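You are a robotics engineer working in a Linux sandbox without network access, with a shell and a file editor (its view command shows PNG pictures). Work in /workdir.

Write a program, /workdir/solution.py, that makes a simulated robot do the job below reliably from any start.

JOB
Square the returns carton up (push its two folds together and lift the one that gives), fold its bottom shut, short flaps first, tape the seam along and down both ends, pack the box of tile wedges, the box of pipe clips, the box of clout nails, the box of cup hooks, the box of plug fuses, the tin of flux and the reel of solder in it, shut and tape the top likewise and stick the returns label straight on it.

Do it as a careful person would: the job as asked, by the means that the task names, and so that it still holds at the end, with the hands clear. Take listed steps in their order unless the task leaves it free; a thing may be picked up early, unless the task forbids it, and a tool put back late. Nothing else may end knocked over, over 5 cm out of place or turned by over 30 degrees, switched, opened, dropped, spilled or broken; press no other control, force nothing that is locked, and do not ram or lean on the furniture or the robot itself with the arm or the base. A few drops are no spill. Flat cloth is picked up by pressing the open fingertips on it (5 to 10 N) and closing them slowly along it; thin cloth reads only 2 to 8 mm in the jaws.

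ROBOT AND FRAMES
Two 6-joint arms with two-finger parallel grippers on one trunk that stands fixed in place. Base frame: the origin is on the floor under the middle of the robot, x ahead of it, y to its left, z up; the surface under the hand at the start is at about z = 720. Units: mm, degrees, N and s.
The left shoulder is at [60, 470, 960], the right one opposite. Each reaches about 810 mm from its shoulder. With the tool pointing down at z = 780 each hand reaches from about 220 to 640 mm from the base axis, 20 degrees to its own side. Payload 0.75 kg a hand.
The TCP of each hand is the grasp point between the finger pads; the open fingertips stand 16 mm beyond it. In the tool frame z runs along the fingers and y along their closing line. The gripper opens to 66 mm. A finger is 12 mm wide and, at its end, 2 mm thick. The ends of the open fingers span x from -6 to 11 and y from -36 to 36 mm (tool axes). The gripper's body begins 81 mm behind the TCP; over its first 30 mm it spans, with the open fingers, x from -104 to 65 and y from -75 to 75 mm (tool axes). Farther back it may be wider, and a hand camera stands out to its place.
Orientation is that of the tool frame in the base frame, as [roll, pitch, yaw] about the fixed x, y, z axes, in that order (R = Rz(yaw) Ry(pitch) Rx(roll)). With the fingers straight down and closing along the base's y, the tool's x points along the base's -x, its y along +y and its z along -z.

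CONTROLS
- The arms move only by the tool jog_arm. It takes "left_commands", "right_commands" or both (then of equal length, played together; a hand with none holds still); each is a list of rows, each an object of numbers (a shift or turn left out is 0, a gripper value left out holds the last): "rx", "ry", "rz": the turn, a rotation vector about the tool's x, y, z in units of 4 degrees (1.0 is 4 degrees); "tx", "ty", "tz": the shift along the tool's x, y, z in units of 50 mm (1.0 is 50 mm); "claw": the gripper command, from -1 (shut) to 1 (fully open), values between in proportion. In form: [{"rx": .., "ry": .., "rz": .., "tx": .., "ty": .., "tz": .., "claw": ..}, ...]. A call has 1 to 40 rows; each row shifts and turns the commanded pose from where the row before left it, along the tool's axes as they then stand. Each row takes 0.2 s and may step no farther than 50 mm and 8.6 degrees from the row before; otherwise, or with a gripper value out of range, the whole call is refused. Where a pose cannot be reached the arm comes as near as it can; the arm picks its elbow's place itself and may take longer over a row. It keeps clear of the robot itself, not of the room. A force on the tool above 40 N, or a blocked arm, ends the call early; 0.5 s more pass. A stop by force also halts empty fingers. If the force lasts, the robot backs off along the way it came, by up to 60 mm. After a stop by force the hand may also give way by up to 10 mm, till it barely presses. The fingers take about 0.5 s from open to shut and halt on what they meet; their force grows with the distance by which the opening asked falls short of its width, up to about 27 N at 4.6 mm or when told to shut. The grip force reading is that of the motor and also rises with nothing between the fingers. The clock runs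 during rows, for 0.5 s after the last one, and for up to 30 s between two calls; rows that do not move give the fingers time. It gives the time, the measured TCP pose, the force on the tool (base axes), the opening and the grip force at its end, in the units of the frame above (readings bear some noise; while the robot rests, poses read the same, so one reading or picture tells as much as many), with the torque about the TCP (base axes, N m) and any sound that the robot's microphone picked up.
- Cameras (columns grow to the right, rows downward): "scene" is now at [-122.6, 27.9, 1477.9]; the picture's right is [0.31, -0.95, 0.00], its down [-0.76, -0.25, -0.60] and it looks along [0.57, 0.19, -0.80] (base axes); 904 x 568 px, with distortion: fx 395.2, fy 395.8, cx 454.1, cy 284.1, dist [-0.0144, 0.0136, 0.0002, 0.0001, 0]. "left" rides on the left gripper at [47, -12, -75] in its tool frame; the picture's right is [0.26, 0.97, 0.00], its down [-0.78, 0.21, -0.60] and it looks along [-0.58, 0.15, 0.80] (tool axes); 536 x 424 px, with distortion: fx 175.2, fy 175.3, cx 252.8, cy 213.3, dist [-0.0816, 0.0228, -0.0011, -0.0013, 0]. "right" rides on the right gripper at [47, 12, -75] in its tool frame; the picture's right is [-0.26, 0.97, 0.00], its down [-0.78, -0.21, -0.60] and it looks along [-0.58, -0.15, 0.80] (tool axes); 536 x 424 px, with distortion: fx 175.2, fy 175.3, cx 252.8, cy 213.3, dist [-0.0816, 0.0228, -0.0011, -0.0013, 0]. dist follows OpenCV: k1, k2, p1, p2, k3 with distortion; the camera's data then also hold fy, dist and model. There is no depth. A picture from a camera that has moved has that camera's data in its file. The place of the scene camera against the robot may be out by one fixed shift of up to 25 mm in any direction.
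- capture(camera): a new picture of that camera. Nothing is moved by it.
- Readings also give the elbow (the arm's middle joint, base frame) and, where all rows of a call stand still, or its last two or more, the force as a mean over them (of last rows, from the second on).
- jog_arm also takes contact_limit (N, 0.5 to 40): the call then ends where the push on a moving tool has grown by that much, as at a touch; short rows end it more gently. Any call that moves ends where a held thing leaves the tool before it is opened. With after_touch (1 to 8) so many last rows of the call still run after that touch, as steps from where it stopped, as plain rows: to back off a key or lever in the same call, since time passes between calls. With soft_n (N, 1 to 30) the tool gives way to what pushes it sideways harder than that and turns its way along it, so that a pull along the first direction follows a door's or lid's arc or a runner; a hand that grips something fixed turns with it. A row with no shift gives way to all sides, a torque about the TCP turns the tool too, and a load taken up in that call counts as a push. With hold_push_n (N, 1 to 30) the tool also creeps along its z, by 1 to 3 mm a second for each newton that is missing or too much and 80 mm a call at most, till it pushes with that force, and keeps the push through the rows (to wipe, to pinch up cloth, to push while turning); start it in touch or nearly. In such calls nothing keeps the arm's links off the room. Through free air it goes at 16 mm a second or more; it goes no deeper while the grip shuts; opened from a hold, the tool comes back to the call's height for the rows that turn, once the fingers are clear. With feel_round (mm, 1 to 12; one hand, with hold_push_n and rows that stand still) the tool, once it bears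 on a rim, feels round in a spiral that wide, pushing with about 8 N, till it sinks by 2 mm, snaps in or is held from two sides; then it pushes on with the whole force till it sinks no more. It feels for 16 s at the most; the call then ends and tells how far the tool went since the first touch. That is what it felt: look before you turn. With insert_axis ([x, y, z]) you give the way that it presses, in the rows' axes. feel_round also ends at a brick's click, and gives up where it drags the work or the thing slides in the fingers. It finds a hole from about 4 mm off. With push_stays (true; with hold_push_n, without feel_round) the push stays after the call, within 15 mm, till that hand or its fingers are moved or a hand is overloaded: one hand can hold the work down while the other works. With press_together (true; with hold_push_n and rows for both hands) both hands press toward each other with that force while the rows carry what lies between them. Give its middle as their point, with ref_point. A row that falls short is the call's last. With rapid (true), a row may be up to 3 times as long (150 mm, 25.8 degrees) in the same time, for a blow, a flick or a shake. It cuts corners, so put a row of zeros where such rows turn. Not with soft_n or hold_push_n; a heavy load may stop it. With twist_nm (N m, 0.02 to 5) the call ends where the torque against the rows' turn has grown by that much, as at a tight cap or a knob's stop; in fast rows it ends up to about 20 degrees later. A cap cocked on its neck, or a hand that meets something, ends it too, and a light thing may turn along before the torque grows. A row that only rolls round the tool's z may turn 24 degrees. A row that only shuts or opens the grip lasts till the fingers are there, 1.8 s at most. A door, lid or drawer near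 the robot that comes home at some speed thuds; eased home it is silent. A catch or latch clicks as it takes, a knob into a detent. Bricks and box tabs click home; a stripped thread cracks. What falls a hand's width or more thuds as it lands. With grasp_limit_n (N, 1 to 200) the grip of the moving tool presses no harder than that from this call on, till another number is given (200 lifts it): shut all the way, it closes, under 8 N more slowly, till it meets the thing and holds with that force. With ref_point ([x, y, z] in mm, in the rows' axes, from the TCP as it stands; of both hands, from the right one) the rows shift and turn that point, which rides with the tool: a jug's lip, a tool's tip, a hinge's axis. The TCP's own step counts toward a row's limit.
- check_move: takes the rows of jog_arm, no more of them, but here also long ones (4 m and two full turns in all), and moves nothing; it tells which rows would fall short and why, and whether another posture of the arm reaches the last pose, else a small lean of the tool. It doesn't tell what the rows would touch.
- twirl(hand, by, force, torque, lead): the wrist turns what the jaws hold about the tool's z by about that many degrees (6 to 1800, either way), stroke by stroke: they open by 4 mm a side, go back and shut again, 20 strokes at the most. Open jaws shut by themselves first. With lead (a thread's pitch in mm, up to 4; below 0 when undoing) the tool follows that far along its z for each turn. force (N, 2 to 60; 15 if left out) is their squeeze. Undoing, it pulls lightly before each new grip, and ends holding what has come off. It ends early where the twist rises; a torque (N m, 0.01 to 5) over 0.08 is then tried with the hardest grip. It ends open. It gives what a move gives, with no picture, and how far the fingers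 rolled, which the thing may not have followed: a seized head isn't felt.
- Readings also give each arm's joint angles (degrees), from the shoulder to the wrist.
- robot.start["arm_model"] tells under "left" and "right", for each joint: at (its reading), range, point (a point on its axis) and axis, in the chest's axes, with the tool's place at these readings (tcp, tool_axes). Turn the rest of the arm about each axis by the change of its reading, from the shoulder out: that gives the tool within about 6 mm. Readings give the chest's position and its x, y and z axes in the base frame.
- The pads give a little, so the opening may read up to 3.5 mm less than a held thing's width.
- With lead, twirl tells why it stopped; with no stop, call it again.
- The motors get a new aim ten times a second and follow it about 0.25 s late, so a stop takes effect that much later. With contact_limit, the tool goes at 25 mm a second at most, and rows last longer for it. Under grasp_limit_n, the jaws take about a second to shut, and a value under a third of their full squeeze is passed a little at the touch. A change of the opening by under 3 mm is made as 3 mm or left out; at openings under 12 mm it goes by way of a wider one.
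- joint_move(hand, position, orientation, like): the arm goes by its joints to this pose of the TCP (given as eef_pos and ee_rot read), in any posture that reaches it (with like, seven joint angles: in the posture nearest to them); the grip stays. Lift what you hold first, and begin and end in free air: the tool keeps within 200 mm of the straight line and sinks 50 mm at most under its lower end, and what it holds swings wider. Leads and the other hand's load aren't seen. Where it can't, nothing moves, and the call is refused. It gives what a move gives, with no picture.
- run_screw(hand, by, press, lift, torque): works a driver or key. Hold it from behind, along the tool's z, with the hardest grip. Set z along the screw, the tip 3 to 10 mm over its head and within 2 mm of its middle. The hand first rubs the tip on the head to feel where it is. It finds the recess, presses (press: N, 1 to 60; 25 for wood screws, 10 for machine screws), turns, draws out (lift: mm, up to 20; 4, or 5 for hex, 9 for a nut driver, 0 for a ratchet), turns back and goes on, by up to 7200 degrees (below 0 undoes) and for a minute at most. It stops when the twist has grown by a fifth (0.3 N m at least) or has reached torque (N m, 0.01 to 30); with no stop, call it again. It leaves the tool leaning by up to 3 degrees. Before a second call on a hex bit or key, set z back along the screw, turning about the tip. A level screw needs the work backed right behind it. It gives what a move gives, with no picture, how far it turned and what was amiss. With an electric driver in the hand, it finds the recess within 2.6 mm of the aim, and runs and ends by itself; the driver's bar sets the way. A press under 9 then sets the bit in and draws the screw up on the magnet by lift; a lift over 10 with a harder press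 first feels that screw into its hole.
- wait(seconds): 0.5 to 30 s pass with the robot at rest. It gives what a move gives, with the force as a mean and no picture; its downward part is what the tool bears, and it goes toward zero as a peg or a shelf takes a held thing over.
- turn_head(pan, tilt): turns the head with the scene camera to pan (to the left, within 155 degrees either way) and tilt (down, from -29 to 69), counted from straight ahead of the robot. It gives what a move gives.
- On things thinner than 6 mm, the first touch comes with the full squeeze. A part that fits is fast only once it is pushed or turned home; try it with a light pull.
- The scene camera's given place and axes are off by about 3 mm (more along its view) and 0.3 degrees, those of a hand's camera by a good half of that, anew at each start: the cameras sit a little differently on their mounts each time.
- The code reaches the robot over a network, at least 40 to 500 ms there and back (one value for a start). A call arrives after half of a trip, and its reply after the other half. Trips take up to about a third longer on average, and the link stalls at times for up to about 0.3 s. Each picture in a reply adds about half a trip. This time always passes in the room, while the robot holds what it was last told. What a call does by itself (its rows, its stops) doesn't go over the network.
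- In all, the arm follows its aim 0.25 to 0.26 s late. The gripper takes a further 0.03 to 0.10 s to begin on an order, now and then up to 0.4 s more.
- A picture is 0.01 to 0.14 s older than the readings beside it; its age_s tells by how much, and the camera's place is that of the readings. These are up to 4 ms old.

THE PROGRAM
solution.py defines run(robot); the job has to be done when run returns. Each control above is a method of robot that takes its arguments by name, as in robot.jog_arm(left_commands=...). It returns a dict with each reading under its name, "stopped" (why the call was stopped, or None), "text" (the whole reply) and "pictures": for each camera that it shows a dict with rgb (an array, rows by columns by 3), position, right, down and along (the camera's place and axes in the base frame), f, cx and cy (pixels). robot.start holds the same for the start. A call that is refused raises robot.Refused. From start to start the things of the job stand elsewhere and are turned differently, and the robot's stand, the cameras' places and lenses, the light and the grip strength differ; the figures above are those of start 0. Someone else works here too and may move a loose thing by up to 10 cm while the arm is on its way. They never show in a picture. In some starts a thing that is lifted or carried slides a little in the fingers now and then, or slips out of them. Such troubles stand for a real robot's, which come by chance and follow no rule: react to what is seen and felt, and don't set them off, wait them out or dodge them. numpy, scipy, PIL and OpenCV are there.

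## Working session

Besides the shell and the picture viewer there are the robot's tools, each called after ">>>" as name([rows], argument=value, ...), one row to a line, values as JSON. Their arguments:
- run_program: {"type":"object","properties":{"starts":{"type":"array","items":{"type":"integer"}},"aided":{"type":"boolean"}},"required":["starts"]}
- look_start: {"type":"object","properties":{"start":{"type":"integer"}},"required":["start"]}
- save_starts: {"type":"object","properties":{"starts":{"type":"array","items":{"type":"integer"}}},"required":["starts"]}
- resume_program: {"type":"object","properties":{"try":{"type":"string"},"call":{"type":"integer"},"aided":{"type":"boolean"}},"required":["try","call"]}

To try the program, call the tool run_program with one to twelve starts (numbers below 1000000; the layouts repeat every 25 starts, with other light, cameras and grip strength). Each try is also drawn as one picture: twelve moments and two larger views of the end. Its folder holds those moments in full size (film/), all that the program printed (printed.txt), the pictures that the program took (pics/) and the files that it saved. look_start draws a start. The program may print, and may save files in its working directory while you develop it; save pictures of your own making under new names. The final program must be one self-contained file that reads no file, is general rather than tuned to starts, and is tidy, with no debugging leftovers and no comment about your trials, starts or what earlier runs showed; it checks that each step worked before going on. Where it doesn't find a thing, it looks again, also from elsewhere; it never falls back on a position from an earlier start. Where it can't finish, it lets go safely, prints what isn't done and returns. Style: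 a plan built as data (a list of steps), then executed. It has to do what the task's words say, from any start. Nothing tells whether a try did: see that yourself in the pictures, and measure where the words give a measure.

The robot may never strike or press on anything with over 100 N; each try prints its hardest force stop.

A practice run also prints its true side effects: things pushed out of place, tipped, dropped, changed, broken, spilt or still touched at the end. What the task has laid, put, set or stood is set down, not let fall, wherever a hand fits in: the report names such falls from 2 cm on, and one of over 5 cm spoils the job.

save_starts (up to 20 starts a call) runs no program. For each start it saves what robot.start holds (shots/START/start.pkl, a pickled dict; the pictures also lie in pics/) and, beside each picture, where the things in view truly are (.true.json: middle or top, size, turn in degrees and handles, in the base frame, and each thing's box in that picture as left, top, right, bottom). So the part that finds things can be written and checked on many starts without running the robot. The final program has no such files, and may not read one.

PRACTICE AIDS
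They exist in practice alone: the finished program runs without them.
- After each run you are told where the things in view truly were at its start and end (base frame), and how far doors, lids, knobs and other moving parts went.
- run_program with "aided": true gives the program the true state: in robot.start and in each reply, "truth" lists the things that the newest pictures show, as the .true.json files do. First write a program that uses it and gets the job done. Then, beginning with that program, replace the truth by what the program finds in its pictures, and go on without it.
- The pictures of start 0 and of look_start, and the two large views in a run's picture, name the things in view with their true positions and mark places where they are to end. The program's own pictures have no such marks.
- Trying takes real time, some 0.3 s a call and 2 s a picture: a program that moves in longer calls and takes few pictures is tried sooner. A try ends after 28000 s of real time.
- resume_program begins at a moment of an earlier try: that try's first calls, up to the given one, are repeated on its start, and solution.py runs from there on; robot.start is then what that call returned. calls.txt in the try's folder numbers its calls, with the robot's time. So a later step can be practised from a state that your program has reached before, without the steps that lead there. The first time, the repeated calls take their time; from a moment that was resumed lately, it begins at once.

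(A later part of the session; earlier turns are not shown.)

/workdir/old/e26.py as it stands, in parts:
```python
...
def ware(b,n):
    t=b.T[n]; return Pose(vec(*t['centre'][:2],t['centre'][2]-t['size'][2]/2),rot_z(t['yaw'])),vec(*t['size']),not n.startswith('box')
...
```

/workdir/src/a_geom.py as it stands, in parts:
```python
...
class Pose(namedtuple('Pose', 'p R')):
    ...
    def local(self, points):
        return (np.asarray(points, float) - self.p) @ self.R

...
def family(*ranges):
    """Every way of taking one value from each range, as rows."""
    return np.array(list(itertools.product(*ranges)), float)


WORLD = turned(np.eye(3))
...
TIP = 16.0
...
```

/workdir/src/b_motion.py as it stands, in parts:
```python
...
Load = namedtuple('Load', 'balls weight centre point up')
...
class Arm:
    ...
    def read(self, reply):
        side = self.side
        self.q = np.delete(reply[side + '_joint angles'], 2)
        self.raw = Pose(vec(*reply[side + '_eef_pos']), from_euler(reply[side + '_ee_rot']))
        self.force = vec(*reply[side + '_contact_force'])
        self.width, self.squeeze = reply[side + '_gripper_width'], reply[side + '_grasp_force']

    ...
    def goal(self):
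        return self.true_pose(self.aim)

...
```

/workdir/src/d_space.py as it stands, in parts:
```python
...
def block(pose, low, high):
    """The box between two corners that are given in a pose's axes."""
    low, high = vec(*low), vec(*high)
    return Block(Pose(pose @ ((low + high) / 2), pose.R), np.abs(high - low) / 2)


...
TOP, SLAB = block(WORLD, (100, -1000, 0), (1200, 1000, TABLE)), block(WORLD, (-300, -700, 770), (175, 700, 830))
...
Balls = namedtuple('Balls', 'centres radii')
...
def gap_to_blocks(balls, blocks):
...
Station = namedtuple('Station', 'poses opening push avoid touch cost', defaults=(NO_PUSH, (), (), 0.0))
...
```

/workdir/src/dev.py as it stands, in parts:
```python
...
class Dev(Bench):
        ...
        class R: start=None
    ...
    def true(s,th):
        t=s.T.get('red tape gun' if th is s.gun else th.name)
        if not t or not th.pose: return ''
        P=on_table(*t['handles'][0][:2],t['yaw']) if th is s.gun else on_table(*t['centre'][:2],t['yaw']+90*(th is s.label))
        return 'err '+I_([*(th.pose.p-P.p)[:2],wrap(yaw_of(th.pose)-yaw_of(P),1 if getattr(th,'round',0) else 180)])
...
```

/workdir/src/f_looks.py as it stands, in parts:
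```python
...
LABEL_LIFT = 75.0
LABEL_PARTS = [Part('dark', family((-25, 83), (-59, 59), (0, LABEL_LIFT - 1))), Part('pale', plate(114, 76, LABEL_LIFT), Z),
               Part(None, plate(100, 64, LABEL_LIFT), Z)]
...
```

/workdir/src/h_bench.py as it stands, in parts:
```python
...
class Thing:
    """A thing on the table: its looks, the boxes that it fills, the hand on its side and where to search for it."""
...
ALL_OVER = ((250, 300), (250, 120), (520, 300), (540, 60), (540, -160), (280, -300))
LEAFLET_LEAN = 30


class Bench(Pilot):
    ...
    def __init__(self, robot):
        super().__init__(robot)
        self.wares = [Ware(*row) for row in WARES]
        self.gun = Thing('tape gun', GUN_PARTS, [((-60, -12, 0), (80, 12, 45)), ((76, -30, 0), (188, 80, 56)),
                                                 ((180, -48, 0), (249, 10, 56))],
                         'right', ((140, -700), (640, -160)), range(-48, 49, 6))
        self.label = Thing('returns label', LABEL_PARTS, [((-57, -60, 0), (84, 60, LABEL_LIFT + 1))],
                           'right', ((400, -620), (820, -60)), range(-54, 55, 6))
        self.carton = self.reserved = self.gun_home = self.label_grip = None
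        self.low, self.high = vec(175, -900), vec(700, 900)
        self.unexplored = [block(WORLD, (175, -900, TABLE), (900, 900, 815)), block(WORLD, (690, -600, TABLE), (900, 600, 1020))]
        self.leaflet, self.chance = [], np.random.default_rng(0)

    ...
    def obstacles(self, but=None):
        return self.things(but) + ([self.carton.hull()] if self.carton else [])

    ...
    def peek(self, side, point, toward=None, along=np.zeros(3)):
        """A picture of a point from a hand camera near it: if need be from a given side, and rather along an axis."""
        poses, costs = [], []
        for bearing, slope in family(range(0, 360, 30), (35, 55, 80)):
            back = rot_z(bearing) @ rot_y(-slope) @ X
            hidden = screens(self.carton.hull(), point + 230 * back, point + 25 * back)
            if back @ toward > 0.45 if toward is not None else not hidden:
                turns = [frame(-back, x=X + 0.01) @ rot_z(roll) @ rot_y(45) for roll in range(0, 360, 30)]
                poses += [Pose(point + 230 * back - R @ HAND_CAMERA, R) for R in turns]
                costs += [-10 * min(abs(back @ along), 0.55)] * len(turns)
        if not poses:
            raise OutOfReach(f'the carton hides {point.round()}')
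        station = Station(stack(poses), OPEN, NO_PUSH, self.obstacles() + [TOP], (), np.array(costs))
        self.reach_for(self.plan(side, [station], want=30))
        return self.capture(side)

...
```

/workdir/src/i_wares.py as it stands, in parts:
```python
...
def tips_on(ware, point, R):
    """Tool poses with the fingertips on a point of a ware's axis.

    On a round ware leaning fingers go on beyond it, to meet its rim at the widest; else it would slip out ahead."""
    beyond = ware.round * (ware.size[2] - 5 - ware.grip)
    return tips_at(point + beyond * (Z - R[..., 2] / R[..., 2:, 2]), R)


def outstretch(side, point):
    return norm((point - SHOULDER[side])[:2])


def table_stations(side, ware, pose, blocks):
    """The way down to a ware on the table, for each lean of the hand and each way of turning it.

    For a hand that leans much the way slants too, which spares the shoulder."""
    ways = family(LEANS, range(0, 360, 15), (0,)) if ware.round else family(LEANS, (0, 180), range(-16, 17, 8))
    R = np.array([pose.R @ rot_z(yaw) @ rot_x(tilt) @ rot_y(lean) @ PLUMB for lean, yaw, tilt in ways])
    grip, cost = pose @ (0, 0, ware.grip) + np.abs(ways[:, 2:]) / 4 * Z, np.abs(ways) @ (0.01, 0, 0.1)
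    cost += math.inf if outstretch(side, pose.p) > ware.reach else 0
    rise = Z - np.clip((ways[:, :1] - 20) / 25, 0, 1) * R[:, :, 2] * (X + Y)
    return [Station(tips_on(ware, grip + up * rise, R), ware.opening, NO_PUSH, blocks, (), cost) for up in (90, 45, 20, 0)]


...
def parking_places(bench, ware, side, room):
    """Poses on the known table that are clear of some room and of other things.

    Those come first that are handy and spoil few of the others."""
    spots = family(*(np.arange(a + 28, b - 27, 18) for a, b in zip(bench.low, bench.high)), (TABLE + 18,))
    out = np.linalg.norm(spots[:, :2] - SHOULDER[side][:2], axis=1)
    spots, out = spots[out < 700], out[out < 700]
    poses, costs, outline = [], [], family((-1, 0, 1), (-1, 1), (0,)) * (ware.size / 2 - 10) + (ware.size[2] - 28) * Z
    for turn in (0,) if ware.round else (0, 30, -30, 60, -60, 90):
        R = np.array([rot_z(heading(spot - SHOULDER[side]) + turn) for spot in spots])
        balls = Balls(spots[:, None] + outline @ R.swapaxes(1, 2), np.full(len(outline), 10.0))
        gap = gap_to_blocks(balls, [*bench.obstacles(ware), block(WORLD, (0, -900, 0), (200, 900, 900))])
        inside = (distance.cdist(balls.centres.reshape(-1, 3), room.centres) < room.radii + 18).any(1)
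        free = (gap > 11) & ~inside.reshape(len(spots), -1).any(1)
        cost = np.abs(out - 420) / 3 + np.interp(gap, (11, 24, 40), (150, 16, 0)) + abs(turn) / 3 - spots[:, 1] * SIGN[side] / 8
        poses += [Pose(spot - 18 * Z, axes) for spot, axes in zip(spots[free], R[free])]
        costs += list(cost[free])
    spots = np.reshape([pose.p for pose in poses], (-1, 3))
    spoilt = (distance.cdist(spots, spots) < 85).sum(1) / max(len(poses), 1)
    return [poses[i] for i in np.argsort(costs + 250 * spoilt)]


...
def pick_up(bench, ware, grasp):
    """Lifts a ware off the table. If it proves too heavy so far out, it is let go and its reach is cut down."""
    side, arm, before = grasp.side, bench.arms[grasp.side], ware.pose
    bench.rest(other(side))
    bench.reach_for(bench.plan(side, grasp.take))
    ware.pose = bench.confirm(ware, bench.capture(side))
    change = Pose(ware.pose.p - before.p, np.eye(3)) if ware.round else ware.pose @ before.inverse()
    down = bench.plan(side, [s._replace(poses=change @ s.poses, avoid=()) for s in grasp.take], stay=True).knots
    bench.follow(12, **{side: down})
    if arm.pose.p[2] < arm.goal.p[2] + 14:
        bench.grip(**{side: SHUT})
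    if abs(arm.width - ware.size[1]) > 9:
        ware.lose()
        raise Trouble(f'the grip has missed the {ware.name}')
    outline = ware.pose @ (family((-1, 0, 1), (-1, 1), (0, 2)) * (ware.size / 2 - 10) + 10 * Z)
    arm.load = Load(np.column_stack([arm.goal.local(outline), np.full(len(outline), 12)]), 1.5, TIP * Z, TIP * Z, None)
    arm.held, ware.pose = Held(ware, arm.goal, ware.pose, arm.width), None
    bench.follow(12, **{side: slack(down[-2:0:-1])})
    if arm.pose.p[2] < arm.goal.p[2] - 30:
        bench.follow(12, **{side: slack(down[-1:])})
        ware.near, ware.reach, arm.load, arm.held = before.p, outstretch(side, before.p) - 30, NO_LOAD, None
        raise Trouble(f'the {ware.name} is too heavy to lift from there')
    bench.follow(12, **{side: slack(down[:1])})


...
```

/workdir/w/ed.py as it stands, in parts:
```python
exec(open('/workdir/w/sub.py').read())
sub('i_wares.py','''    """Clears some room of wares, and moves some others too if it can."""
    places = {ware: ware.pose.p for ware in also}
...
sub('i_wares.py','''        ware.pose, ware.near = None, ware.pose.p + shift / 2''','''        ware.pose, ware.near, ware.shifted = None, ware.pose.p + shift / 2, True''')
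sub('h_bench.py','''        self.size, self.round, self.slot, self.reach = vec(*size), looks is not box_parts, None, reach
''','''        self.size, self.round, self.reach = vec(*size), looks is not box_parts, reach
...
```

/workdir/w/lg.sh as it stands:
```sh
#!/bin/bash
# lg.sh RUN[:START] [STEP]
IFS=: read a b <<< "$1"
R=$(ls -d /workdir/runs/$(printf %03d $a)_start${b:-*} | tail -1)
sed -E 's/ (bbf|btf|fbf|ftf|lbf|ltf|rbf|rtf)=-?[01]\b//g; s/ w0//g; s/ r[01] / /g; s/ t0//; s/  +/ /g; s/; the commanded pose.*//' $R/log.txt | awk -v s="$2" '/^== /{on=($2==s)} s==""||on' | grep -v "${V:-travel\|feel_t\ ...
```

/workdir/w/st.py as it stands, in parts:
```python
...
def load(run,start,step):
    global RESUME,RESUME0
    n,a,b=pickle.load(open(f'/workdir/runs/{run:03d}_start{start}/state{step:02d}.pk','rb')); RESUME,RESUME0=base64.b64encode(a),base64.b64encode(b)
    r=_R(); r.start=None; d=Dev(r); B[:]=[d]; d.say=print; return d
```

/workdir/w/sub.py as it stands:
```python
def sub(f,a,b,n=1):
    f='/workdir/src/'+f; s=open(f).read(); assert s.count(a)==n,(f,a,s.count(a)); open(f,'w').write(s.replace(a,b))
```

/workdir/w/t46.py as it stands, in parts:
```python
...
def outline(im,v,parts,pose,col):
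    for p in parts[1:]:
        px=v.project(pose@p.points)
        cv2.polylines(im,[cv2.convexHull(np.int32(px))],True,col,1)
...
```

```bash
cd /workdir; cat src/d_space.py; cat w/z.py w/st.py; ls tries | tail -3
```

```text
# ---------------------------------------------------------------- keeping clear

Block = namedtuple('Block', 'pose half')


def block(pose, low, high):
    """The box between two corners that are given in a pose's axes."""
    low, high = vec(*low), vec(*high)
    return Block(Pose(pose @ ((low + high) / 2), pose.R), np.abs(high - low) / 2)


def balls_on(low, high, radius=5, gap=13):
    """Balls (x, y, z, radius) that line the faces of a box."""
    ticks = [np.linspace(a + radius, b - radius, max(2, math.ceil((b - a - 2 * radius) / gap) + 1))
             for a, b in zip(low, high)]
    return np.array([[*p, radius] for p in itertools.product(*ticks) if any(c in (t[0], t[-1]) for c, t in zip(p, ticks))])


def finger_balls():
    balls = []
    for z in (14.5, 10, 4, -3, -11, -20, -30, -42, -55, -68):
        back = min(TIP - z, 61)
        inner, outer, wide = 0.087 * back, 2 + 0.41 * back, np.interp(back, (0, 61), (8.5, 30))
        radius = min((outer - inner) / 2, 6)
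        across = np.linspace(radius - wide, wide - radius, math.ceil(2 * (wide - radius) / (4 + radius)) + 1)
        balls += [[x + 2.5, y, z, radius] for x in across for y in {round(inner + radius, 1), round(outer - radius, 1)}]
    return np.array(balls)


FINGER = finger_balls()
PALM = np.vstack([balls_on((-30, -75, -104), (25, 75, -79), 7, 16), balls_on((-104, -25, -140), (-30, 25, -92), 8, 18),
                  balls_on((30, -28, -98), (65, 28, -72), 7, 16), [[0, 0, z, 36] for z in (-130, -160, -200)]])
TOP, SLAB = block(WORLD, (100, -1000, 0), (1200, 1000, TABLE)), block(WORLD, (-300, -700, 770), (175, 700, 830))
FURNITURE = [TOP, SLAB]


LIMB_RADII = vec(36, 36, 36, 36, 36, 38, 45, 52, 40, 30, 30, 30)
Balls = namedtuple('Balls', 'centres radii')


def arm_balls(side, tool, q, opening, load):
    """Balls that cover an arm, or a stack of them: first the fingers and what they hold, then the hand and links."""
    finger = FINGER + (0, opening / 2, 0, 0)
    hand = np.vstack([finger, finger * (1, -1, 1, 1), load.balls, PALM])
    yaw, lean = np.radians(-SIGN[side] * q[..., 0]), np.radians(q[..., 1] + UPPER_BEND)
    upper = UPPER * np.array([np.cos(yaw) * np.sin(lean), np.sin(yaw) * np.sin(lean), np.cos(lean)]).T[..., None, :]
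    elbow, wrist, f = SHOULDER[side] + upper, tool.ahead(-HAND).p[..., None, :], np.linspace(0, 1, 8)[:, None]
    centres = [tool.p[..., None, :] + hand[:, :3] @ tool.R.swapaxes(-1, -2), wrist + f * (elbow - wrist),
               elbow - f[1:5] * upper]
    return Balls(np.concatenate(centres, -2).astype(np.float32), np.append(hand[:, 3], LIMB_RADII).astype(np.float32))


def gap_to_blocks(balls, blocks):
    gap = np.full(balls.centres.shape[:-2], 100.0)
    points = balls.centres.reshape(-1, 3)
    low, high = points.min(0) - 80, points.max(0) + 80
    for pose, half in blocks:
        extent = np.abs(pose.R) @ half
        if np.all(pose.p + extent > low) and np.all(pose.p - extent < high):
            beyond = np.abs(np.float32(pose.R.T) @ points.T - np.float32(pose.p @ pose.R)[:, None]) - np.float32(half)[:, None]
            apart = np.sqrt((np.maximum(beyond, 0) ** 2).sum(0)) + np.minimum(beyond.max(0), 0)
            gap = np.minimum(gap, (apart.reshape(balls.centres.shape[:-1]) - balls.radii).min(-1))
    return gap


def screens(box, eye, points):
    """Whether a block lies between an eye and each of some points."""
    start = box.pose.local(eye)
    ray = box.pose.local(points) - start + 1e-9
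    enter, leave = np.sort([(side * box.half - start) / ray for side in (-1, 1)], 0)
    return np.maximum(enter.max(-1), 0) < np.minimum(leave.min(-1), 1)


def joined(*rooms):
    return Balls(*map(np.concatenate, zip(*rooms)))


def coarse(balls):
    """An arm's balls with only every third one of the hand."""
    some = np.r_[0:len(balls.radii) - 15:3, -15:0]
    return Balls(balls.centres[..., some, :], balls.radii[some])


def gap_between(balls, others):
    centres, radii = coarse(balls)
    apart = (distance.cdist(centres.reshape(-1, 3), others.centres) - others.radii).min(1)
    return (apart.reshape(centres.shape[:-1]) - radii).min(-1)


def other(side):
    return SIDES[1 - SIDES.index(side)]


def route(side, start, goal, room):
    """Joint angles to pass on a way from start to goal. room(q) tells the arm's clearance."""
    ends = min(room(start), 25) - 1, min(room(goal), 25) - 1

    def length(a, b):
        return norm((a - b) * (6, 5, 4, 2, 2, 1))

    def clear(a, b):
        fractions = np.linspace(0, 1, 2 + int(length(a, b) / 14))
        path = (a + f * (b - a) for f in sorted(fractions, key=lambda v: (v * 7.3) % 1))
        return all(room(q) >= min(25, ends[0] + length(q, start) / 8, ends[1] + length(q, goal) / 8) for q in path)

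    if clear(start, goal):
        return [goal]
    random = np.random.default_rng(0)
    f = random.uniform(-0.1, 1.1, (900, 1)) + random.normal(0, 0.2, (900, 6))
    vias = start + f * (goal - start) + random.normal((0, -12, -8, 0, 0, 0), (20, 18, 18, 15, 25, 10), (900, 6))
    vias = sorted((q for q in vias if margin(q) > 6 and q[2] > 25), key=lambda q: length(start, q) + length(q, goal))
    out, back = [], []
    for via in vias:
        if room(via) < 30 or links(side, via).tool.p[0] < 120:
            continue
        reached, leads_on = clear(start, via), clear(via, goal)
        if reached and leads_on:
            return [via, goal]
        for pair in [(via, b) for b in back[:6]] * reached + [(a, via) for a in out[:6]] * leads_on:
            if clear(*pair):
                return [*pair, goal]
        out += [via] * reached
        back += [via] * leads_on
    raise OutOfReach(f'the {side} hand finds no free way')


def strain(q):
    """How near joint angles come to their limits, to a straight elbow and to a straight wrist."""
    spare, elbow = margin(q), np.nan_to_num(q[..., 2]) - UPPER_BEND
    cost = np.maximum(0, 1 - spare / 12) + 2 * np.maximum(0, 1 - elbow / 40) ** 2
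    cost += 0.5 * np.maximum(0, 1 - np.abs(np.nan_to_num(q[..., 4])) / 15)
    return np.where((spare < 2.5) | (elbow < 14), np.inf, cost)


Station = namedtuple('Station', 'poses opening push avoid touch cost', defaults=(NO_PUSH, (), (), 0.0))
Path = namedtuple('Path', 'side knots picks cost room')


def picked(stations, picks):
    return [s._replace(poses=Pose(s.poses.p[picks], s.poses.R[picks]), cost=0.0) for s in stations]


class Pilot(Rig):
    """The robot, with a sense of the room that its arms need."""

    def balls(self, side, q=None, opening=None, load=None):
        arm = self.arms[side]
        q = arm.aim if q is None else q
        return arm_balls(side, arm.true_pose(q), q, arm.opening if opening is None else opening, load or arm.load)

    def swept(self, side, knots=(Knot(None),), load=None):
        """The room that an arm takes as it stands, or at all of some knots."""
        return joined(*(coarse(self.balls(side, knot.q, knot.opening, load)) for knot in knots))

    def room_at(self, side, station, picks, q, load, partner):
        balls = arm_balls(side, Pose(station.poses.p[picks], station.poses.R[picks]), q, station.opening, load)
        body = Balls(balls.centres[:, -len(PALM) - len(LIMB_RADII):], balls.radii[-len(PALM) - len(LIMB_RADII):])
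        shunned = Block(SLAB.pose.shifted(-1.5 * station.push), SLAB.half + 6)
        gaps = [gap_to_blocks(balls, [*station.avoid, SLAB, shunned]), gap_to_blocks(body, [*station.touch, TOP])]
        return np.min(gaps if partner is None else [*gaps, gap_between(balls, partner) - 15], 0)

    def costs(self, side, stations, want, turn, stay, load, partners):
        """Dynamic programming over the stations' poses and both wrist postures."""
        arm, total, before, trail = self.arms[side], None, None, []
        for station, partner in zip(stations, partners):
            count = len(station.poses.p)
            q, axes = arm.options(station.poses).reshape(-1, 6), np.tile(station.poses.R.reshape(-1, 9), (2, 1))
            own = (strain(q).reshape(2, -1) + station.cost).ravel()
            live = np.flatnonzero(own < np.inf)
            if total is None:
                apart = np.abs(q[live] - arm.aim)
                reach, came = 0.02 * apart.sum(1) + np.where(stay & (apart.max(1) > 40), np.inf, 0), live
            else:
                was, was_q, was_axes = before
                barred = distance.cdist(q[live], was_q, 'chebyshev') > 40
                if turn is None:
                    barred |= live[:, None] % count != was % count
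                else:
                    barred |= axes[live] @ was_axes.T < 1 + 2 * cos_sin(turn)[0]
                step = np.where(barred, np.inf, total + 0.04 * distance.cdist(q[live], was_q))
                reach, came = step.min(1), step.argmin(1)
            keep = reach < np.inf
            if not keep.any():
                raise OutOfReach(f'the {side} hand cannot reach {station.poses.p[0].round()}')
            live, reach, came = live[keep], reach[keep], came[keep]
            picks, back = np.unique(live % count, return_inverse=True)
            room = self.room_at(side, station, picks, q[picks], load, partner)[back]
            keep = room > 0
            if not keep.any():
                raise OutOfReach(f'the {side} hand finds no room at {station.poses.p[0].round()}')
            live, room = live[keep], room[keep]
            total = reach[keep] + own[live] + 4 * np.maximum(0, 1 - room / want) ** 2
            before = live, q[live], axes[live]
            trail.append((live % count, q[live], came[keep], room))
        return total, trail

    def plan(self, side, stations, want=12, turn=None, stay=False, load=None, beside=None):
        """The best path that takes one pose from each station.

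        The whole arm keeps clear of a station's blocks to avoid, and all but the fingers and their load of those to
        touch, if it can by want mm. From station to station the tool turns by turn degrees at most; without turn it
        takes the same pick at all of them. With stay the path begins near the present joint angles. The other arm
        takes the room that beside lists, station by station (None for none), or else stands as it does."""
        partners = beside or [self.swept(other(side))]
        partners = partners + partners[-1:] * len(stations)
        total, trail = self.costs(side, stations, want, turn, stay, load or self.arms[side].load, partners)
        at, knots, picks, room = total.argmin(), [], [], math.inf
        for station, (pick, q, came, gap) in zip(stations[::-1], trail[::-1]):
            knots.insert(0, Knot(q[at], station.opening, station.push))
            picks.insert(0, pick[at])
            room, at = min(room, gap[at]), came[at]
        return Path(side, knots, picks, total.min() / len(stations), room)

    def rate(self, side, stations, want=12, beside=None):
        """For each pick, the cost of the path that takes it at all stations; infinite where there is none."""
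        rates = np.full(len(stations[0].poses.p), np.inf)
        try:
            total, trail = self.costs(side, stations, want, None, False, NO_LOAD, [beside] * len(stations))
        except OutOfReach:
            return rates
        np.minimum.at(rates, trail[-1][0], total / len(stations))
        return rates

    def plan_both(self, left, right, **how):
        """Paths that both hands pass side by side, station by station."""
        stations = {'left': left, 'right': right}
        for side in SIDES:
            first = self.plan(side, stations[side], beside=[None], **how)
            taken = [self.swept(side, [knot]) for knot in first.knots]
            try:
                second = self.plan(other(side), stations[other(side)], beside=taken, **how)
            except OutOfReach:
                if side == SIDES[-1]:
                    raise
                continue
            return sorted((first, second), key=lambda path: path.side)

    def travel(self, side, goal, blocks):
        """Takes an arm through free air to the given joint angles."""
        arm, partner = self.arms[side], self.swept(other(side))
        if np.abs(goal - arm.aim).max() < 0.1:
            return

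        def room(q):
            balls = self.balls(side, q)
            if arm.load.up is not None and (arm.true_pose(q).R @ arm.load.up)[2] < -0.25:
                return -1
            return min(gap_to_blocks(balls, [*blocks, *FURNITURE]), gap_between(balls, partner) - 15)

        step, turn = (25, 4) if arm.load.weight else (40, 7)
        self.follow(step, turn, **{side: [Knot(q) for q in route(side, arm.aim, goal, room)]})
        arm.trail = [goal]
        arm.learn()

    def approach(self, path, blocks):
        """Brings a hand to the beginning of its path."""
        side, (q, opening, _) = path.side, path.knots[0]
        self.travel(side, q, blocks)
        if opening != self.arms[side].opening:
            self.grip(**{side: opening})

    def tread(self, paths, first, end, step, turn=6):
        """Takes hands along a part of their paths, side by side."""
        self.follow(step, turn, **{path.side: path.knots[first:end] for path in paths})

    def retreat(self, *paths):
        """Takes hands back along their paths without pushing."""
        self.follow(14, **{path.side: slack(path.knots[::-1]) for path in paths})
# z.py RUN[:start] cols px width point|gun|left|right pats... : upright zoomed views -> w/m.jpg ; a pat like 5:216 switches the start
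exec(open('/workdir/w/lib.py').read())
def zoom(v,P,width,px,g=0.7):
    d=unit(P-v.pose.p); r=unit(np.cross(d,Z)); dn=np.cross(d,r); a=np.linspace(-width/2,width/2,px)[:,None]
    im=sample(v.rgb,v.project(grid(P,a*r,a*dn)),cv2.INTER_CUBIC)[:,:,::-1]; im=(255*(im/255.)**g).astype(np.uint8).copy()
    cv2.putText(im,f'{v.n}{v.camera[0]}',(3,14),0,0.5,(0,255,255),1); return im
if __name__=='__main__':
    run,cols,px,width,pt=sys.argv[1],int(sys.argv[2]),int(sys.argv[3]),float(sys.argv[4]),sys.argv[5]; rig=fakerig(); ims=[]
    rn,_,st=run.partition(':')
    for pat in sys.argv[6:]:
        if ':' in pat: st,pat=pat.split(':')
        d=f'/workdir/runs/{int(rn):03d}_start{st}' if st else int(rn)
        for v in getviews(rig,d,'%03d_*'%int(pat) if pat.isdigit() else pat):
            if pt.startswith('gun'):
                P=rig.right.true_pose(v.joints['right'])@tips_at((60,0,-22),rot_y(-32)@DOWN).inverse()@(225,-24,0)
            elif pt in SIDES: P=rig.arms[pt].true_pose(v.joints[pt])@(0,0,16)
            else: P=vec(*map(float,pt.split(',')))
            ims.append(zoom(v,P,width,px))
    tile(ims,cols)
# load(run,start,step) -> Dev bench at that state (offline)
exec(open('/workdir/w/lib.py').read())
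import base64
LAST=ONCE=0; RESUME=RESUME0=b''
os.chdir('/workdir/w/dry'); exec(open('/workdir/src/dev.py').read())
def load(run,start,step):
    global RESUME,RESUME0
    n,a,b=pickle.load(open(f'/workdir/runs/{run:03d}_start{start}/state{step:02d}.pk','rb')); RESUME,RESUME0=base64.b64encode(a),base64.b64encode(b)
    r=_R(); r.start=None; d=Dev(r); B[:]=[d]; d.say=print; return dls: cannot access 'tries': No such file or directory
```

```bash
cd /workdir; grep -n "reel" runs/107_start160/log.txt | head -12; ls runs/107_start160 | grep -E "c4[3-9]" | head -40; python3 w/z.py 107:160 4 310 330 610,-313,745 467 469 472 475 490 500 503 506
```

```text
70:   find reel of solder 25 528,-106,147 q0.87 m1.46 p0.84 err 0,-1,0
107:   hand sees reel of solder q0.95 528,-105,146 -> 529,-107,150 err 1,-2,0
382:== 14 pack the reel of solder n=316 t=932 cpu=83
387:   hand sees reel of solder q0.96 546,-309,127 -> 549,-309,128 err -2,-2,0
390:!! pack the reel of solder: the grip has missed the reel of solder
395:   leads reel of solder 1 []
400:   leads reel of solder 2 ['636,-383,-179 q0.10 m0.49 p0.06 s1.00']
423:   leads reel of solder 9 ['176,378,57 q0.11 m0.52 p0.07 s0.98']
426:!! pack the reel of solder: an arm fell short at row 11 (row 11: the arm would meet the robot's body; short by 5.0 mm and 2.0 degrees)
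432:   leads reel of solder 1 []
436:   leads reel of solder 2 []
455:   leads reel of solder 8 ['162,-336,91 q0.03 m0.66 p-0.00 s0.98', '177,258,86 q0.06 m0.57 p0.03 s1.00']
c431_right.pkl
c434_right.pkl
c436_scene.pkl
c438_right.pkl
c441_right.pkl
c444_left.pkl
c447_left.pkl
c450_left.pkl
c453_left.pkl
c456_right.pkl
c459_right.pkl
c462_left.pkl
c465_right.pkl
c467_scene.pkl
c469_right.pkl
c472_right.pkl
c475_right.pkl
c478_left.pkl
c481_left.pkl
c484_left.pkl
c487_left.pkl
c490_right.pkl
c493_right.pkl
c496_right.pkl
c498_scene.pkl
(620, 1240, 3)
```

View /workdir/w/m.jpg

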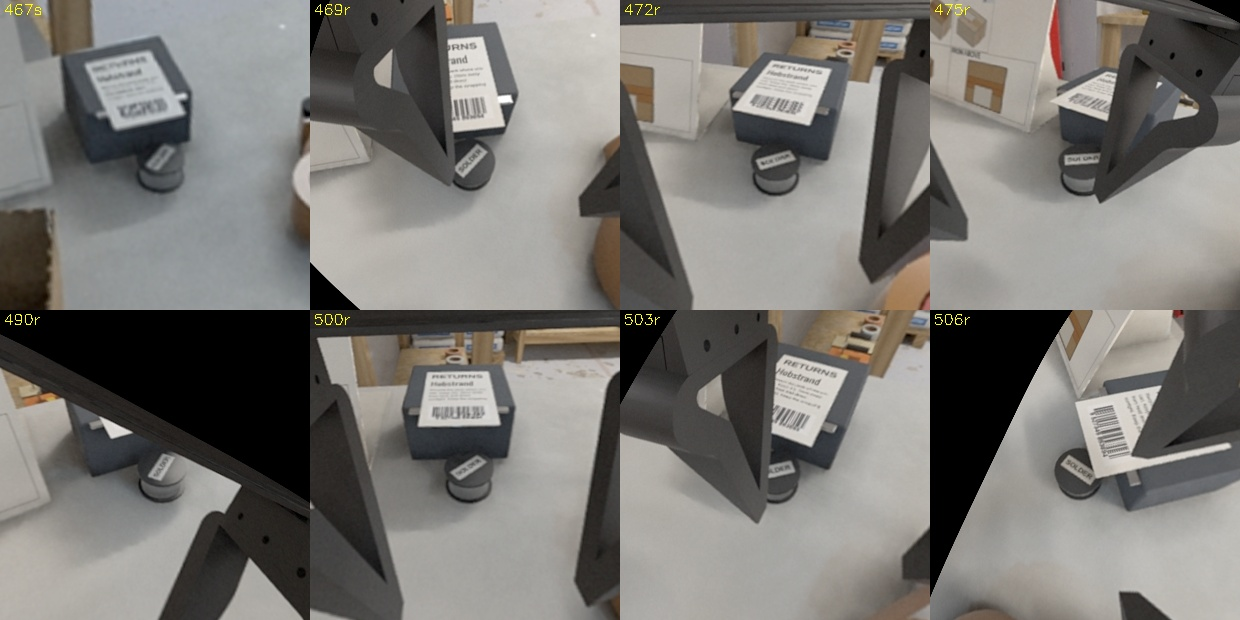

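```bash
cd /workdir; cat src/m_label.py; grep -n -A14 "^LABEL" src/f_looks.py; python3 - <<'EOF'
import json,glob
d=json.load(open(sorted(glob.glob('/workdir/shots/0/pics/*scene.true.json'))[0]))
for t in (d if isinstance(d,list) else d.get('things',d)):
    if 'label' in t['name'] or 'feed' in t['name']: print(t)
EOF
```

```text
# ---------------------------------------------------------------- the label

LABEL_ROW = 44.0
LABEL_LOAD = Load(np.column_stack([family((-28, 0, 28), (-15, 15), (40, 75, 105)), np.full(18, 12)]), 0.05, TIP * Z, TIP * Z, None)
STUCK_LABEL = [Part('card', plate(134, 80, 0)), Part(None, plate(122, 82, 0)), Part('pale', plate(112, 74, 0)),
               Part(None, plate(96, 60, 0))]


def pinch_station(pose, point, tilt, opening, avoid=(), touch=()):
    """Jaws that close upward and point along a pose's x, down by a tilt; either finger may be on top."""
    R = np.array([frame(rot_y(tilt) @ X, x=s * Y) for s in (1, -1)])
    return Station(pose @ tips_at(point, R), opening, NO_PUSH, avoid, touch)


def peel_stations(bench):
    """In at the label's free end, and up and back with it."""
    pose, blocks = bench.label.pose.shifted((LABEL_LIFT + 4) * Z), bench.obstacles(bench.label)
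    way = [(-100, 55, 24), (-97, 0, 24), (-67, 0, 24), (-43, 0, 24), (-43, 10, SHUT), (-43, 25, SHUT), (-53, 50, SHUT),
           (-63, 90, SHUT), (-93, 120, SHUT)]
    return [pinch_station(pose, (x, 0, z), 30, opening, blocks) for x, z, opening in way]


def laying_stations(carton):
    """The label's hanging end touches down first; the rest is swung down after it, and the jaws draw off."""
    pose = carton.pose @ Pose(vec(0, LABEL_ROW, carton.top), rot_z(180))
    way = [(-27, 90, 20, SHUT), (-27, 60, 20, SHUT)]
    way += [(57 - 98 * cos_sin(angle)[0], 3 + 98 * cos_sin(angle)[1], tilt, SHUT)
            for angle, tilt in ((30, 20), (22, 20), (15, 22), (8, 25), (2, 28))]
    way += [(-41, 10, 28, 12), (-55, 10, 28, 12), (-75, 14, 28, 12), (-85, 40, 28, 12)]
    return [pinch_station(pose, (x, 0, z), tilt, opening, (), [carton.body()]) for x, z, tilt, opening in way]


def way_to_label(bench):
    """The right hand's path to peel the label, turned so that it can lay it too; None if the carton is in the way."""
    stations = peel_stations(bench)
    rates = bench.rate('right', stations) + bench.rate('right', laying_stations(bench.carton))
    bench.label_grip = [rates.argmin()]
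    path = rates.min() < math.inf and bench.plan('right', picked(stations, bench.label_grip))
    return path if path and gap_to_blocks(bench.swept('right', path.knots), [bench.carton.hull()]) > 8 else None


def peel_label(bench):
    bench.review(bench.label)
    for _ in range(2):
        if not way_to_label(bench):
            slide(bench, bench.carton.pose.shifted((0, 30, 0)) @ turned(rot_z(5)))
            bench.review(bench.label)
    bench.reach_for(way_to_label(bench) or bench.plan('right', picked(peel_stations(bench), bench.label_grip)))
    bench.label.pose = bench.confirm(bench.label, bench.capture('right'))
    peel = bench.plan('right', picked(peel_stations(bench), bench.label_grip), stay=True)
    bench.tread([peel], 0, 2, 12)
    bench.tread([peel], 2, 4, 6)
    bench.grip(right=SHUT)
    bench.tread([peel], 4, None, 5)
    bench.right.load = LABEL_LOAD


def stick_label(bench):
    arm = bench.right
    if arm.load is LABEL_LOAD:
        bench.follow_carton(bench.look())
    else:
        peel_label(bench)
    path = bench.plan('right', picked(laying_stations(bench.carton), bench.label_grip), load=NO_LOAD)
    bench.reach_for(path)
    arm.load = NO_LOAD
    bench.tread([path], 1, 7, 5)
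    bench.grip(right=12)
    bench.tread([path], 7, None, 5)


def return_label(bench):
    """Leaves the label on its backing."""
    path = bench.plan('right', picked(peel_stations(bench)[::-1], bench.label_grip), load=NO_LOAD)
    bench.reach_for(path)
    bench.right.load = NO_LOAD
    bench.tread([path], 1, None, 6)


def stuck_label(bench):
    """How a label on the carton's top suits a picture."""
    carton, view = bench.carton, bench.look()
    bench.follow_carton(view)
    spots = [carton.pose @ Pose(vec(x, LABEL_ROW - 4, carton.top), np.eye(3)) for x in (0, -30, 30)]
    return max((fit(lambda: STUCK_LABEL, [view], spot, slack=8) for spot in spots), key=lambda f: f.quality)


def check_label(bench):
    if stuck_label(bench).quality < 0:
        raise Trouble('no label shows on the carton')


def press_label(bench):
    """Dabs the label down; wiping would drag the carton."""
    label, carton = stuck_label(bench).pose, bench.carton
    R = np.array([carton.pose.R @ rot_z(yaw) @ rot_y(lean) @ DOWN for yaw, lean in family(range(0, 360, 30), (0, 10, 20))])
    spots = [(-44, 20), (-44, -20), (-8, -20), (-8, 20), (22, 20), (22, -20), (46, -20), (46, 20)]
    way = [(*spots[0], 45, 0)] + [(*spot, up, force) for spot in spots for up, force in ((14, 0), (2, 6), (14, 0))]
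    path = bench.plan('right', [Station(tips_at(label @ (x, y, up), R), SHUT, -force * Z, (), [carton.body()])
                                for x, y, up, force in way + [(*spots[-1], 45, 0)]])
    bench.reach_for(path)
    bench.tread([path], 1, None, 6)


def check_label_straight(bench):
    seen = stuck_label(bench)
    if seen.quality < 0 or abs(wrap(yaw_of(seen.pose) - yaw_of(bench.carton.pose), 180)) > 8:
        raise Trouble('the label does not lie straight on the carton')
65:LABEL_LIFT = 75.0
66:LABEL_PARTS = [Part('dark', family((-25, 83), (-59, 59), (0, LABEL_LIFT - 1))), Part('pale', plate(114, 76, LABEL_LIFT), Z),
67-               Part(None, plate(100, 64, LABEL_LIFT), Z)]
68-
69-
70-def tube_parts(angle):
71-    """The carton lying open-ended on its front wall, with its side walls raised by an angle toward -y."""
72-    c, s = cos_sin(abs(angle))
73-    ring = np.array([(120, 2), (-120, 2), (-120 - 170 * c - 2 * s, 6 + 170 * s), (120 - 170 * c + 2 * s, 6 + 170 * s)])
74-    return [Part('card', np.array([(x, y, z + dz) for x in (-reach, reach) for y, z in (ring[i - 1], ring[i]) for dz in (-2, 2)]))
75-            for i, reach in enumerate((133, 137, 133, 137))]
76-
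77-
78-def carton_parts(top, folds):
79-    """The standing carton. What it holds, and its label, are left undrawn."""
80-    carton = Carton(WORLD, top)
{'name': 'returns label', 'centre': [708.0, -230.0, 795.0], 'size': [76.0, 114.0, 0.0], 'yaw': -99.0, 'tilt': 0, 'foot_top_z': [794.0, 796.0]}
```

```bash
cd /workdir; cat > /tmp/e2.py <<'EOF'
exec(open('/workdir/w/sub.py').read())
sub('h_bench.py', """        self.label = Thing('returns label', LABEL_PARTS, [((-57, -60, 0), (84, 60, LABEL_LIFT + 1))],
""", """        self.label = Thing('returns label', LABEL_PARTS, [((-26, -60, 0), (84, 60, 76)), ((-57, -40, 60), (-26, 40, 76))],
""")
sub('h_bench.py', "self.obstacles() + [TOP], (), np.array(costs))", "self.obstacles() + [TOP, TRUNK], (), np.array(costs))")
sub('h_bench.py', "LEAFLET_LEAN = 30\n", "LEAFLET_LEAN = 30\nTRUNK = block(WORLD, (-300, -560, 830), (150, 560, 960))\n")
sub('i_wares.py', """    For a hand that leans much the way slants too, which spares the shoulder.\"\"\"""", """    For a hand that leans much the way slants too, which spares the shoulder and leads out from under an overhang.\"\"\"""")
sub('i_wares.py', """    return [Station(tips_on(ware, grip + up * rise, R), ware.opening""", """    lifted = pose @ (outline(ware) + ware.size[2] * Z) + 40 * rise[:, None]
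    cost += 4 * (gap_to_blocks(Balls(lifted, np.full(6, 7)), blocks) < 0)
    return [Station(tips_on(ware, grip + up * rise, R), ware.opening""")
sub('i_wares.py', """def outstretch(side, point):""", """def outline(ware):
    \"\"\"The middles of six balls of 10 mm radius that line a ware's footprint.\"\"\"
    return family((-1, 0, 1), (-1, 1), (0,)) * (ware.size / 2 - 10)


def outstretch(side, point):""")
sub('i_wares.py', """    poses, costs, outline = [], [], family((-1, 0, 1), (-1, 1), (0,)) * (ware.size / 2 - 10) + (ware.size[2] - 28) * Z
""", """    poses, costs, rim = [], [], outline(ware) + (ware.size[2] - 28) * Z
""")
sub('i_wares.py', "balls = Balls(spots[:, None] + outline @ R.swapaxes(1, 2), np.full(len(outline), 10.0))", "balls = Balls(spots[:, None] + rim @ R.swapaxes(1, 2), np.full(len(rim), 10.0))")
sub('i_wares.py', """    outline = ware.pose @ (family((-1, 0, 1), (-1, 1), (0, 2)) * (ware.size / 2 - 10) + 10 * Z)
    arm.load = Load(np.column_stack([arm.goal.local(outline), np.full(len(outline), 12)]), 1.5, TIP * Z, TIP * Z, None)
""", """    rims = ware.pose @ np.vstack([outline(ware) + up * Z for up in (10, ware.size[2] - 10)])
    arm.load = Load(np.column_stack([arm.goal.local(rims), np.full(len(rims), 12)]), 1.5, TIP * Z, TIP * Z, None)
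""")
EOF
python3 /tmp/e2.py; grep -n "outline" src/*.py | grep -v "^src/i_"; V=zzz W=200 w/lg.sh 107:166 3 | head -64; grep -h -A9 "felt left" runs/107_start1{52,55,61,74}/log.txt | cut -c1-170
```

```text
src/g_eyes.py:93:            outline, pixels = pixels[:len(points)], pixels[len(points):]
src/g_eyes.py:98:                cv2.fillConvexPoly(canvas, cv2.convexHull(outline), self.names.index(paint), shift=4)
src/j_tube.py:161:    outline = family(np.linspace(-1, 1, 8), np.linspace(-1, 1, 8), (-1, 1)) * (HALF_TUBE, HALF_LENGTH, 88)
src/j_tube.py:162:    swept = np.array([c.p[:, None] + outline @ c.R.swapaxes(1, 2) for c in cartons[1:]]).swapaxes(0, 1).reshape(len(ways), -1, 3)
== 3 square the carton up n=103 t=287 cpu=56
 [104s] C 484,-13,722 y-103
 tube 489,-11,-13 0
 [105s] C 484,-13,722 y-103
 carton 489,-11,-13 -> 488,-14,-12 0 q0.91
 [106s] C 484,-13,722 y-103
 carton 488,-14,-12 -> 488,-13,-12 0 q0.91
107 travel L 494,125,795 e 0,-3,-1 F -3,3,1 w66
108 grip L 496,124,795 e 2,-4,-1 F -3,2,1
109 travel R 404,-276,808 e -1,0,0 F 2,0,2 w66
110 square L 495,125,740 e 2,-3,1 F -2,2,1 R 403,-274,750 e -2,1,-1 F 0,-1,2 w66
111 feel_table L 496,124,741 e 3,-4,4 F 0,0,1
 felt left [ 1. 0.9 -4.6]
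112 feel_table R 403,-274,748 e -2,1,-1 F 0,-1,2 w66
113 feel_table R 403,-274,746 e -2,1,0 F 0,-1,2 w66
114 feel_table R 403,-274,744 e -2,1,0 F 0,0,2 w66
115 feel_table R 403,-274,743 e -1,0,2 F -6,-4,16 w66
 felt right [-1. -0.9 -4.4]
116 crack L 445,59,742 e -46,-60,6 r6 F -5,11,13 R 395,-236,759 e -12,30,5 r4 F -5,-9,1 w66
117 crack L 446,60,743 e -45,-59,7 r6 F -3,1,1 R 401,-213,841 e -10,31,7 r3 F 0,-1,-3 w66
118 crack L 483,101,741 e -8,-18,4 F -2,-2,6 R 403,-275,756 e -2,-2,-3 F -2,-1,2 w66
119 square L 494,126,763 e 1,-1,0 F 1,-1,0 R 430,-94,893 e -10,3,-11 r2 F -4,-3,0 w66
120 square L 519,245,915 e 0,0,2 F 1,0,-2
!! square the carton up: the right hand has lost the fold
123 back_out R 403,-276,810 e -2,0,-2 F 0,0,-3 w66
124 travel R 318,-475,1050 e 1,0,-1 F -1,1,-2 w66
127 back_out L 493,128,793 e 0,-1,2 F 4,-1,-3
128 travel L 313,465,1047 e -1,0,0 F 4,-1,0
 [129s] C 490,19,722 y-107
 tube 494,18,-17 0
 [130s] C 490,19,722 y-107
 carton 494,18,-17 -> 494,18,-17 0 q0.91
 [131s] C 490,19,722 y-107
 carton 494,18,-17 -> 494,18,-17 0 q0.91
132 travel L 510,157,797 e -1,-2,1 F -5,2,1
133 travel R 388,-236,809 e -2,1,1 F 1,0,2 w66
134 square L 510,156,740 e -1,-2,1 F -5,2,3 R 389,-237,749 e -1,-1,-2 F 0,-1,2 w66
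135 feel_table L 510,156,737 e -1,-2,0 F -5,1,2
136 feel_table L 511,156,735 e 0,-2,1 F -6,2,1
137 feel_table L 511,156,733 e 1,-2,1 F -4,2,2
138 feel_table L 511,156,732 e 1,-2,3 F -7,4,6
139 feel_table L 511,157,731 e 1,-2,4 F -5,5,7
140 feel_table L 511,156,731 e 1,-2,7 F -11,7,14
 felt left [ 1. 0.9 -0.8]
141 feel_table R 389,-237,747 e -2,-1,-2 F -2,-1,4 w66
142 feel_table R 389,-237,746 e -1,-1,0 F -6,-6,12 w66
 felt right [-1. -0.9 -4. ]
143 crack L 462,82,747 e -46,-68,11 r7 F -2,2,1 R 385,-198,761 e -7,29,7 r3 F -1,-2,1 w66
144 crack L 463,81,746 e -45,-68,10 r7 F -2,2,1 R 392,-177,844 e -8,30,10 r4 F 0,-1,-2 w66
145 crack L 505,132,745 e -3,-18,9 r2 F 1,-4,6 R 390,-235,757 e -1,-1,-1 F -3,-2,2 w66
146 square L 509,160,761 e -1,2,-2 F -4,1,2 R 432,-59,891 e -7,2,-13 F -4,-4,0 w66
147 square L 546,275,915 e 0,2,2 F 1,1,-2
!! square the carton up: the right hand has lost the fold
150 back_out R 388,-238,805 e -2,-1,-4 F 1,0,-3 w66
151 travel R 319,-475,1050 e 3,0,-1 F -1,0,-2 w66
154 back_out L 511,160,802 e 0,1,2 F 5,-2,-2
155 travel L 313,464,1052 e -1,0,0 F 2,0,1
 [156s] C 514,62,722 y-115
 tube 517,62,-24 0
 [157s] C 514,62,722 y-115
 carton 517,62,-24 -> 517,62,-24 0 q0.91
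158 travel L 466,291,840 e 0,1,0 F -3,1,1
159 grip L 468,290,839 e 2,0,-1 F 0,-1,1 w64
 [160l]
   felt left [-0.2 -1.8 -0.6]
99 feel_table R 303,-254,749 e 1,0,0 r0 F 0,0,2 w66
100 feel_table R 302,-255,746 e 0,0,-1 r0 F 0,-1,2 w66
101 feel_table R 303,-254,745 e 1,0,2 r1 F -4,-4,10 w66
102 feel_table R 304,-255,746 e 1,0,4 r2 F -6,-8,23 w66
   felt right [ 0.2  1.9 -1.8]
103 crack L 403,135,737 e 0,0,0 r0 F 4,23,1 w0 R 306,-244,757 e 1,2,2 r1 F -6,-23,4 w66
104 crack L 403,135,736 e 0,0,0 r0 F 3,22,1 w0 R 311,-222,838 e 2,2,5 r1 F -7,-20,7 w66
105 crack L 403,135,736 e 0,-1,0 r0 F 0,2,1 w0 R 301,-254,759 e 0,-1,0 r0 F -2,-1,1 w66
106 square L 403,144,762 e -2,-1,-1 r0 F 0,0,2 w0 R 344,-78,905 e 1,0,1 r1 F -1,-4,8 w66
--
   felt left [ 0.5 -0.1  0.1]
98 feel_table R 344,-305,749 e -1,0,0 r0 F 0,-1,1 w66
99 feel_table R 344,-305,746 e -1,0,0 r0 F -1,0,1 w66
100 feel_table R 344,-305,746 e -1,0,2 r0 F -5,-3,12 w66
101 feel_table R 345,-305,746 e 0,-1,5 r1 F -10,-8,26 w66
   felt right [-0.6  0.1 -0.9]
102 crack L 392,94,736 e -1,-2,-1 r1 F 2,21,2 w0 R 346,-296,756 e 0,0,2 r1 F -4,-21,1 w66
103 crack L 392,94,736 e -1,-2,0 r1 F 2,20,-1 w0 R 351,-272,839 e 2,2,6 r1 F -2,-18,4 w66
104 crack L 393,94,736 e 0,-2,0 r0 F -2,1,1 w0 R 345,-304,759 e -1,-2,1 r0 F -1,-2,2 w66
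105 square L 395,107,761 e 1,3,-2 r0 F 1,1,1 w0 R 362,-126,903 e 0,-1,-1 r1 F -2,-5,8 w66
--
   felt left [-0.3 -1.7  2.4]
87 feel_table R 363,-252,747 e -2,-1,-2 r1 F -1,-1,2 w66
88 feel_table R 363,-252,746 e -2,-2,0 r1 F -4,-2,7 w66
89 feel_table R 364,-252,747 e -1,-2,3 r1 F -8,-6,17 w66
   felt right [0.3 1.7 1.7]
90 crack L 368,154,736 e 3,1,-1 r0 F -2,21,3 w0 R 362,-237,757 e -3,5,2 r1 F -1,-18,0 w66
91 crack L 367,151,735 e 2,-1,-1 r0 F -2,22,4 w0 R 367,-214,842 e 2,6,9 r1 F 0,-16,4 w66
92 crack L 367,151,735 e 2,-1,-2 r0 F 0,2,4 w0 R 365,-251,760 e 0,-2,2 r0 F -1,0,2 w66
93 square L 366,164,759 e 1,3,-4 r0 F 0,1,1 w0 R 362,-70,903 e 1,0,-1 r1 F -1,-5,9 w66
94 square L 364,281,911 e -1,0,-2 r1 F 2,0,-2 w0
--
   felt left [ 0.1  1.5 -1.9]
152 feel_table R 309,-235,748 e -3,0,-1 r0 F 0,-1,2 w66
153 feel_table R 308,-235,745 e -3,-1,-1 r0 F -3,-2,4 w66
154 feel_table R 309,-235,746 e -2,0,2 r1 F -6,-7,14 w66
   felt right [ 0.1 -1.5 -1.7]
155 crack L 312,165,738 e 3,-4,2 r1 F -2,20,2 w0 R 308,-226,753 e -4,0,-1 r1 F -2,-21,-1 w66
156 crack L 315,166,737 e 6,-2,1 r1 F -2,21,1 w0 R 313,-200,840 e 2,3,7 r1 F -1,-17,6 w66
157 crack L 315,167,737 e 6,-1,1 r1 F 1,0,1 w0 R 311,-234,760 e 0,-1,2 r0 F 0,0,2 w66
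158 square L 312,180,762 e 3,3,-1 r0 F 0,3,2 w0 R 305,-55,901 e -1,-1,-3 r1 F -1,-6,7 w66
159 square L 311,298,915 e 3,0,2 r0 F 0,0,-4 w0
```

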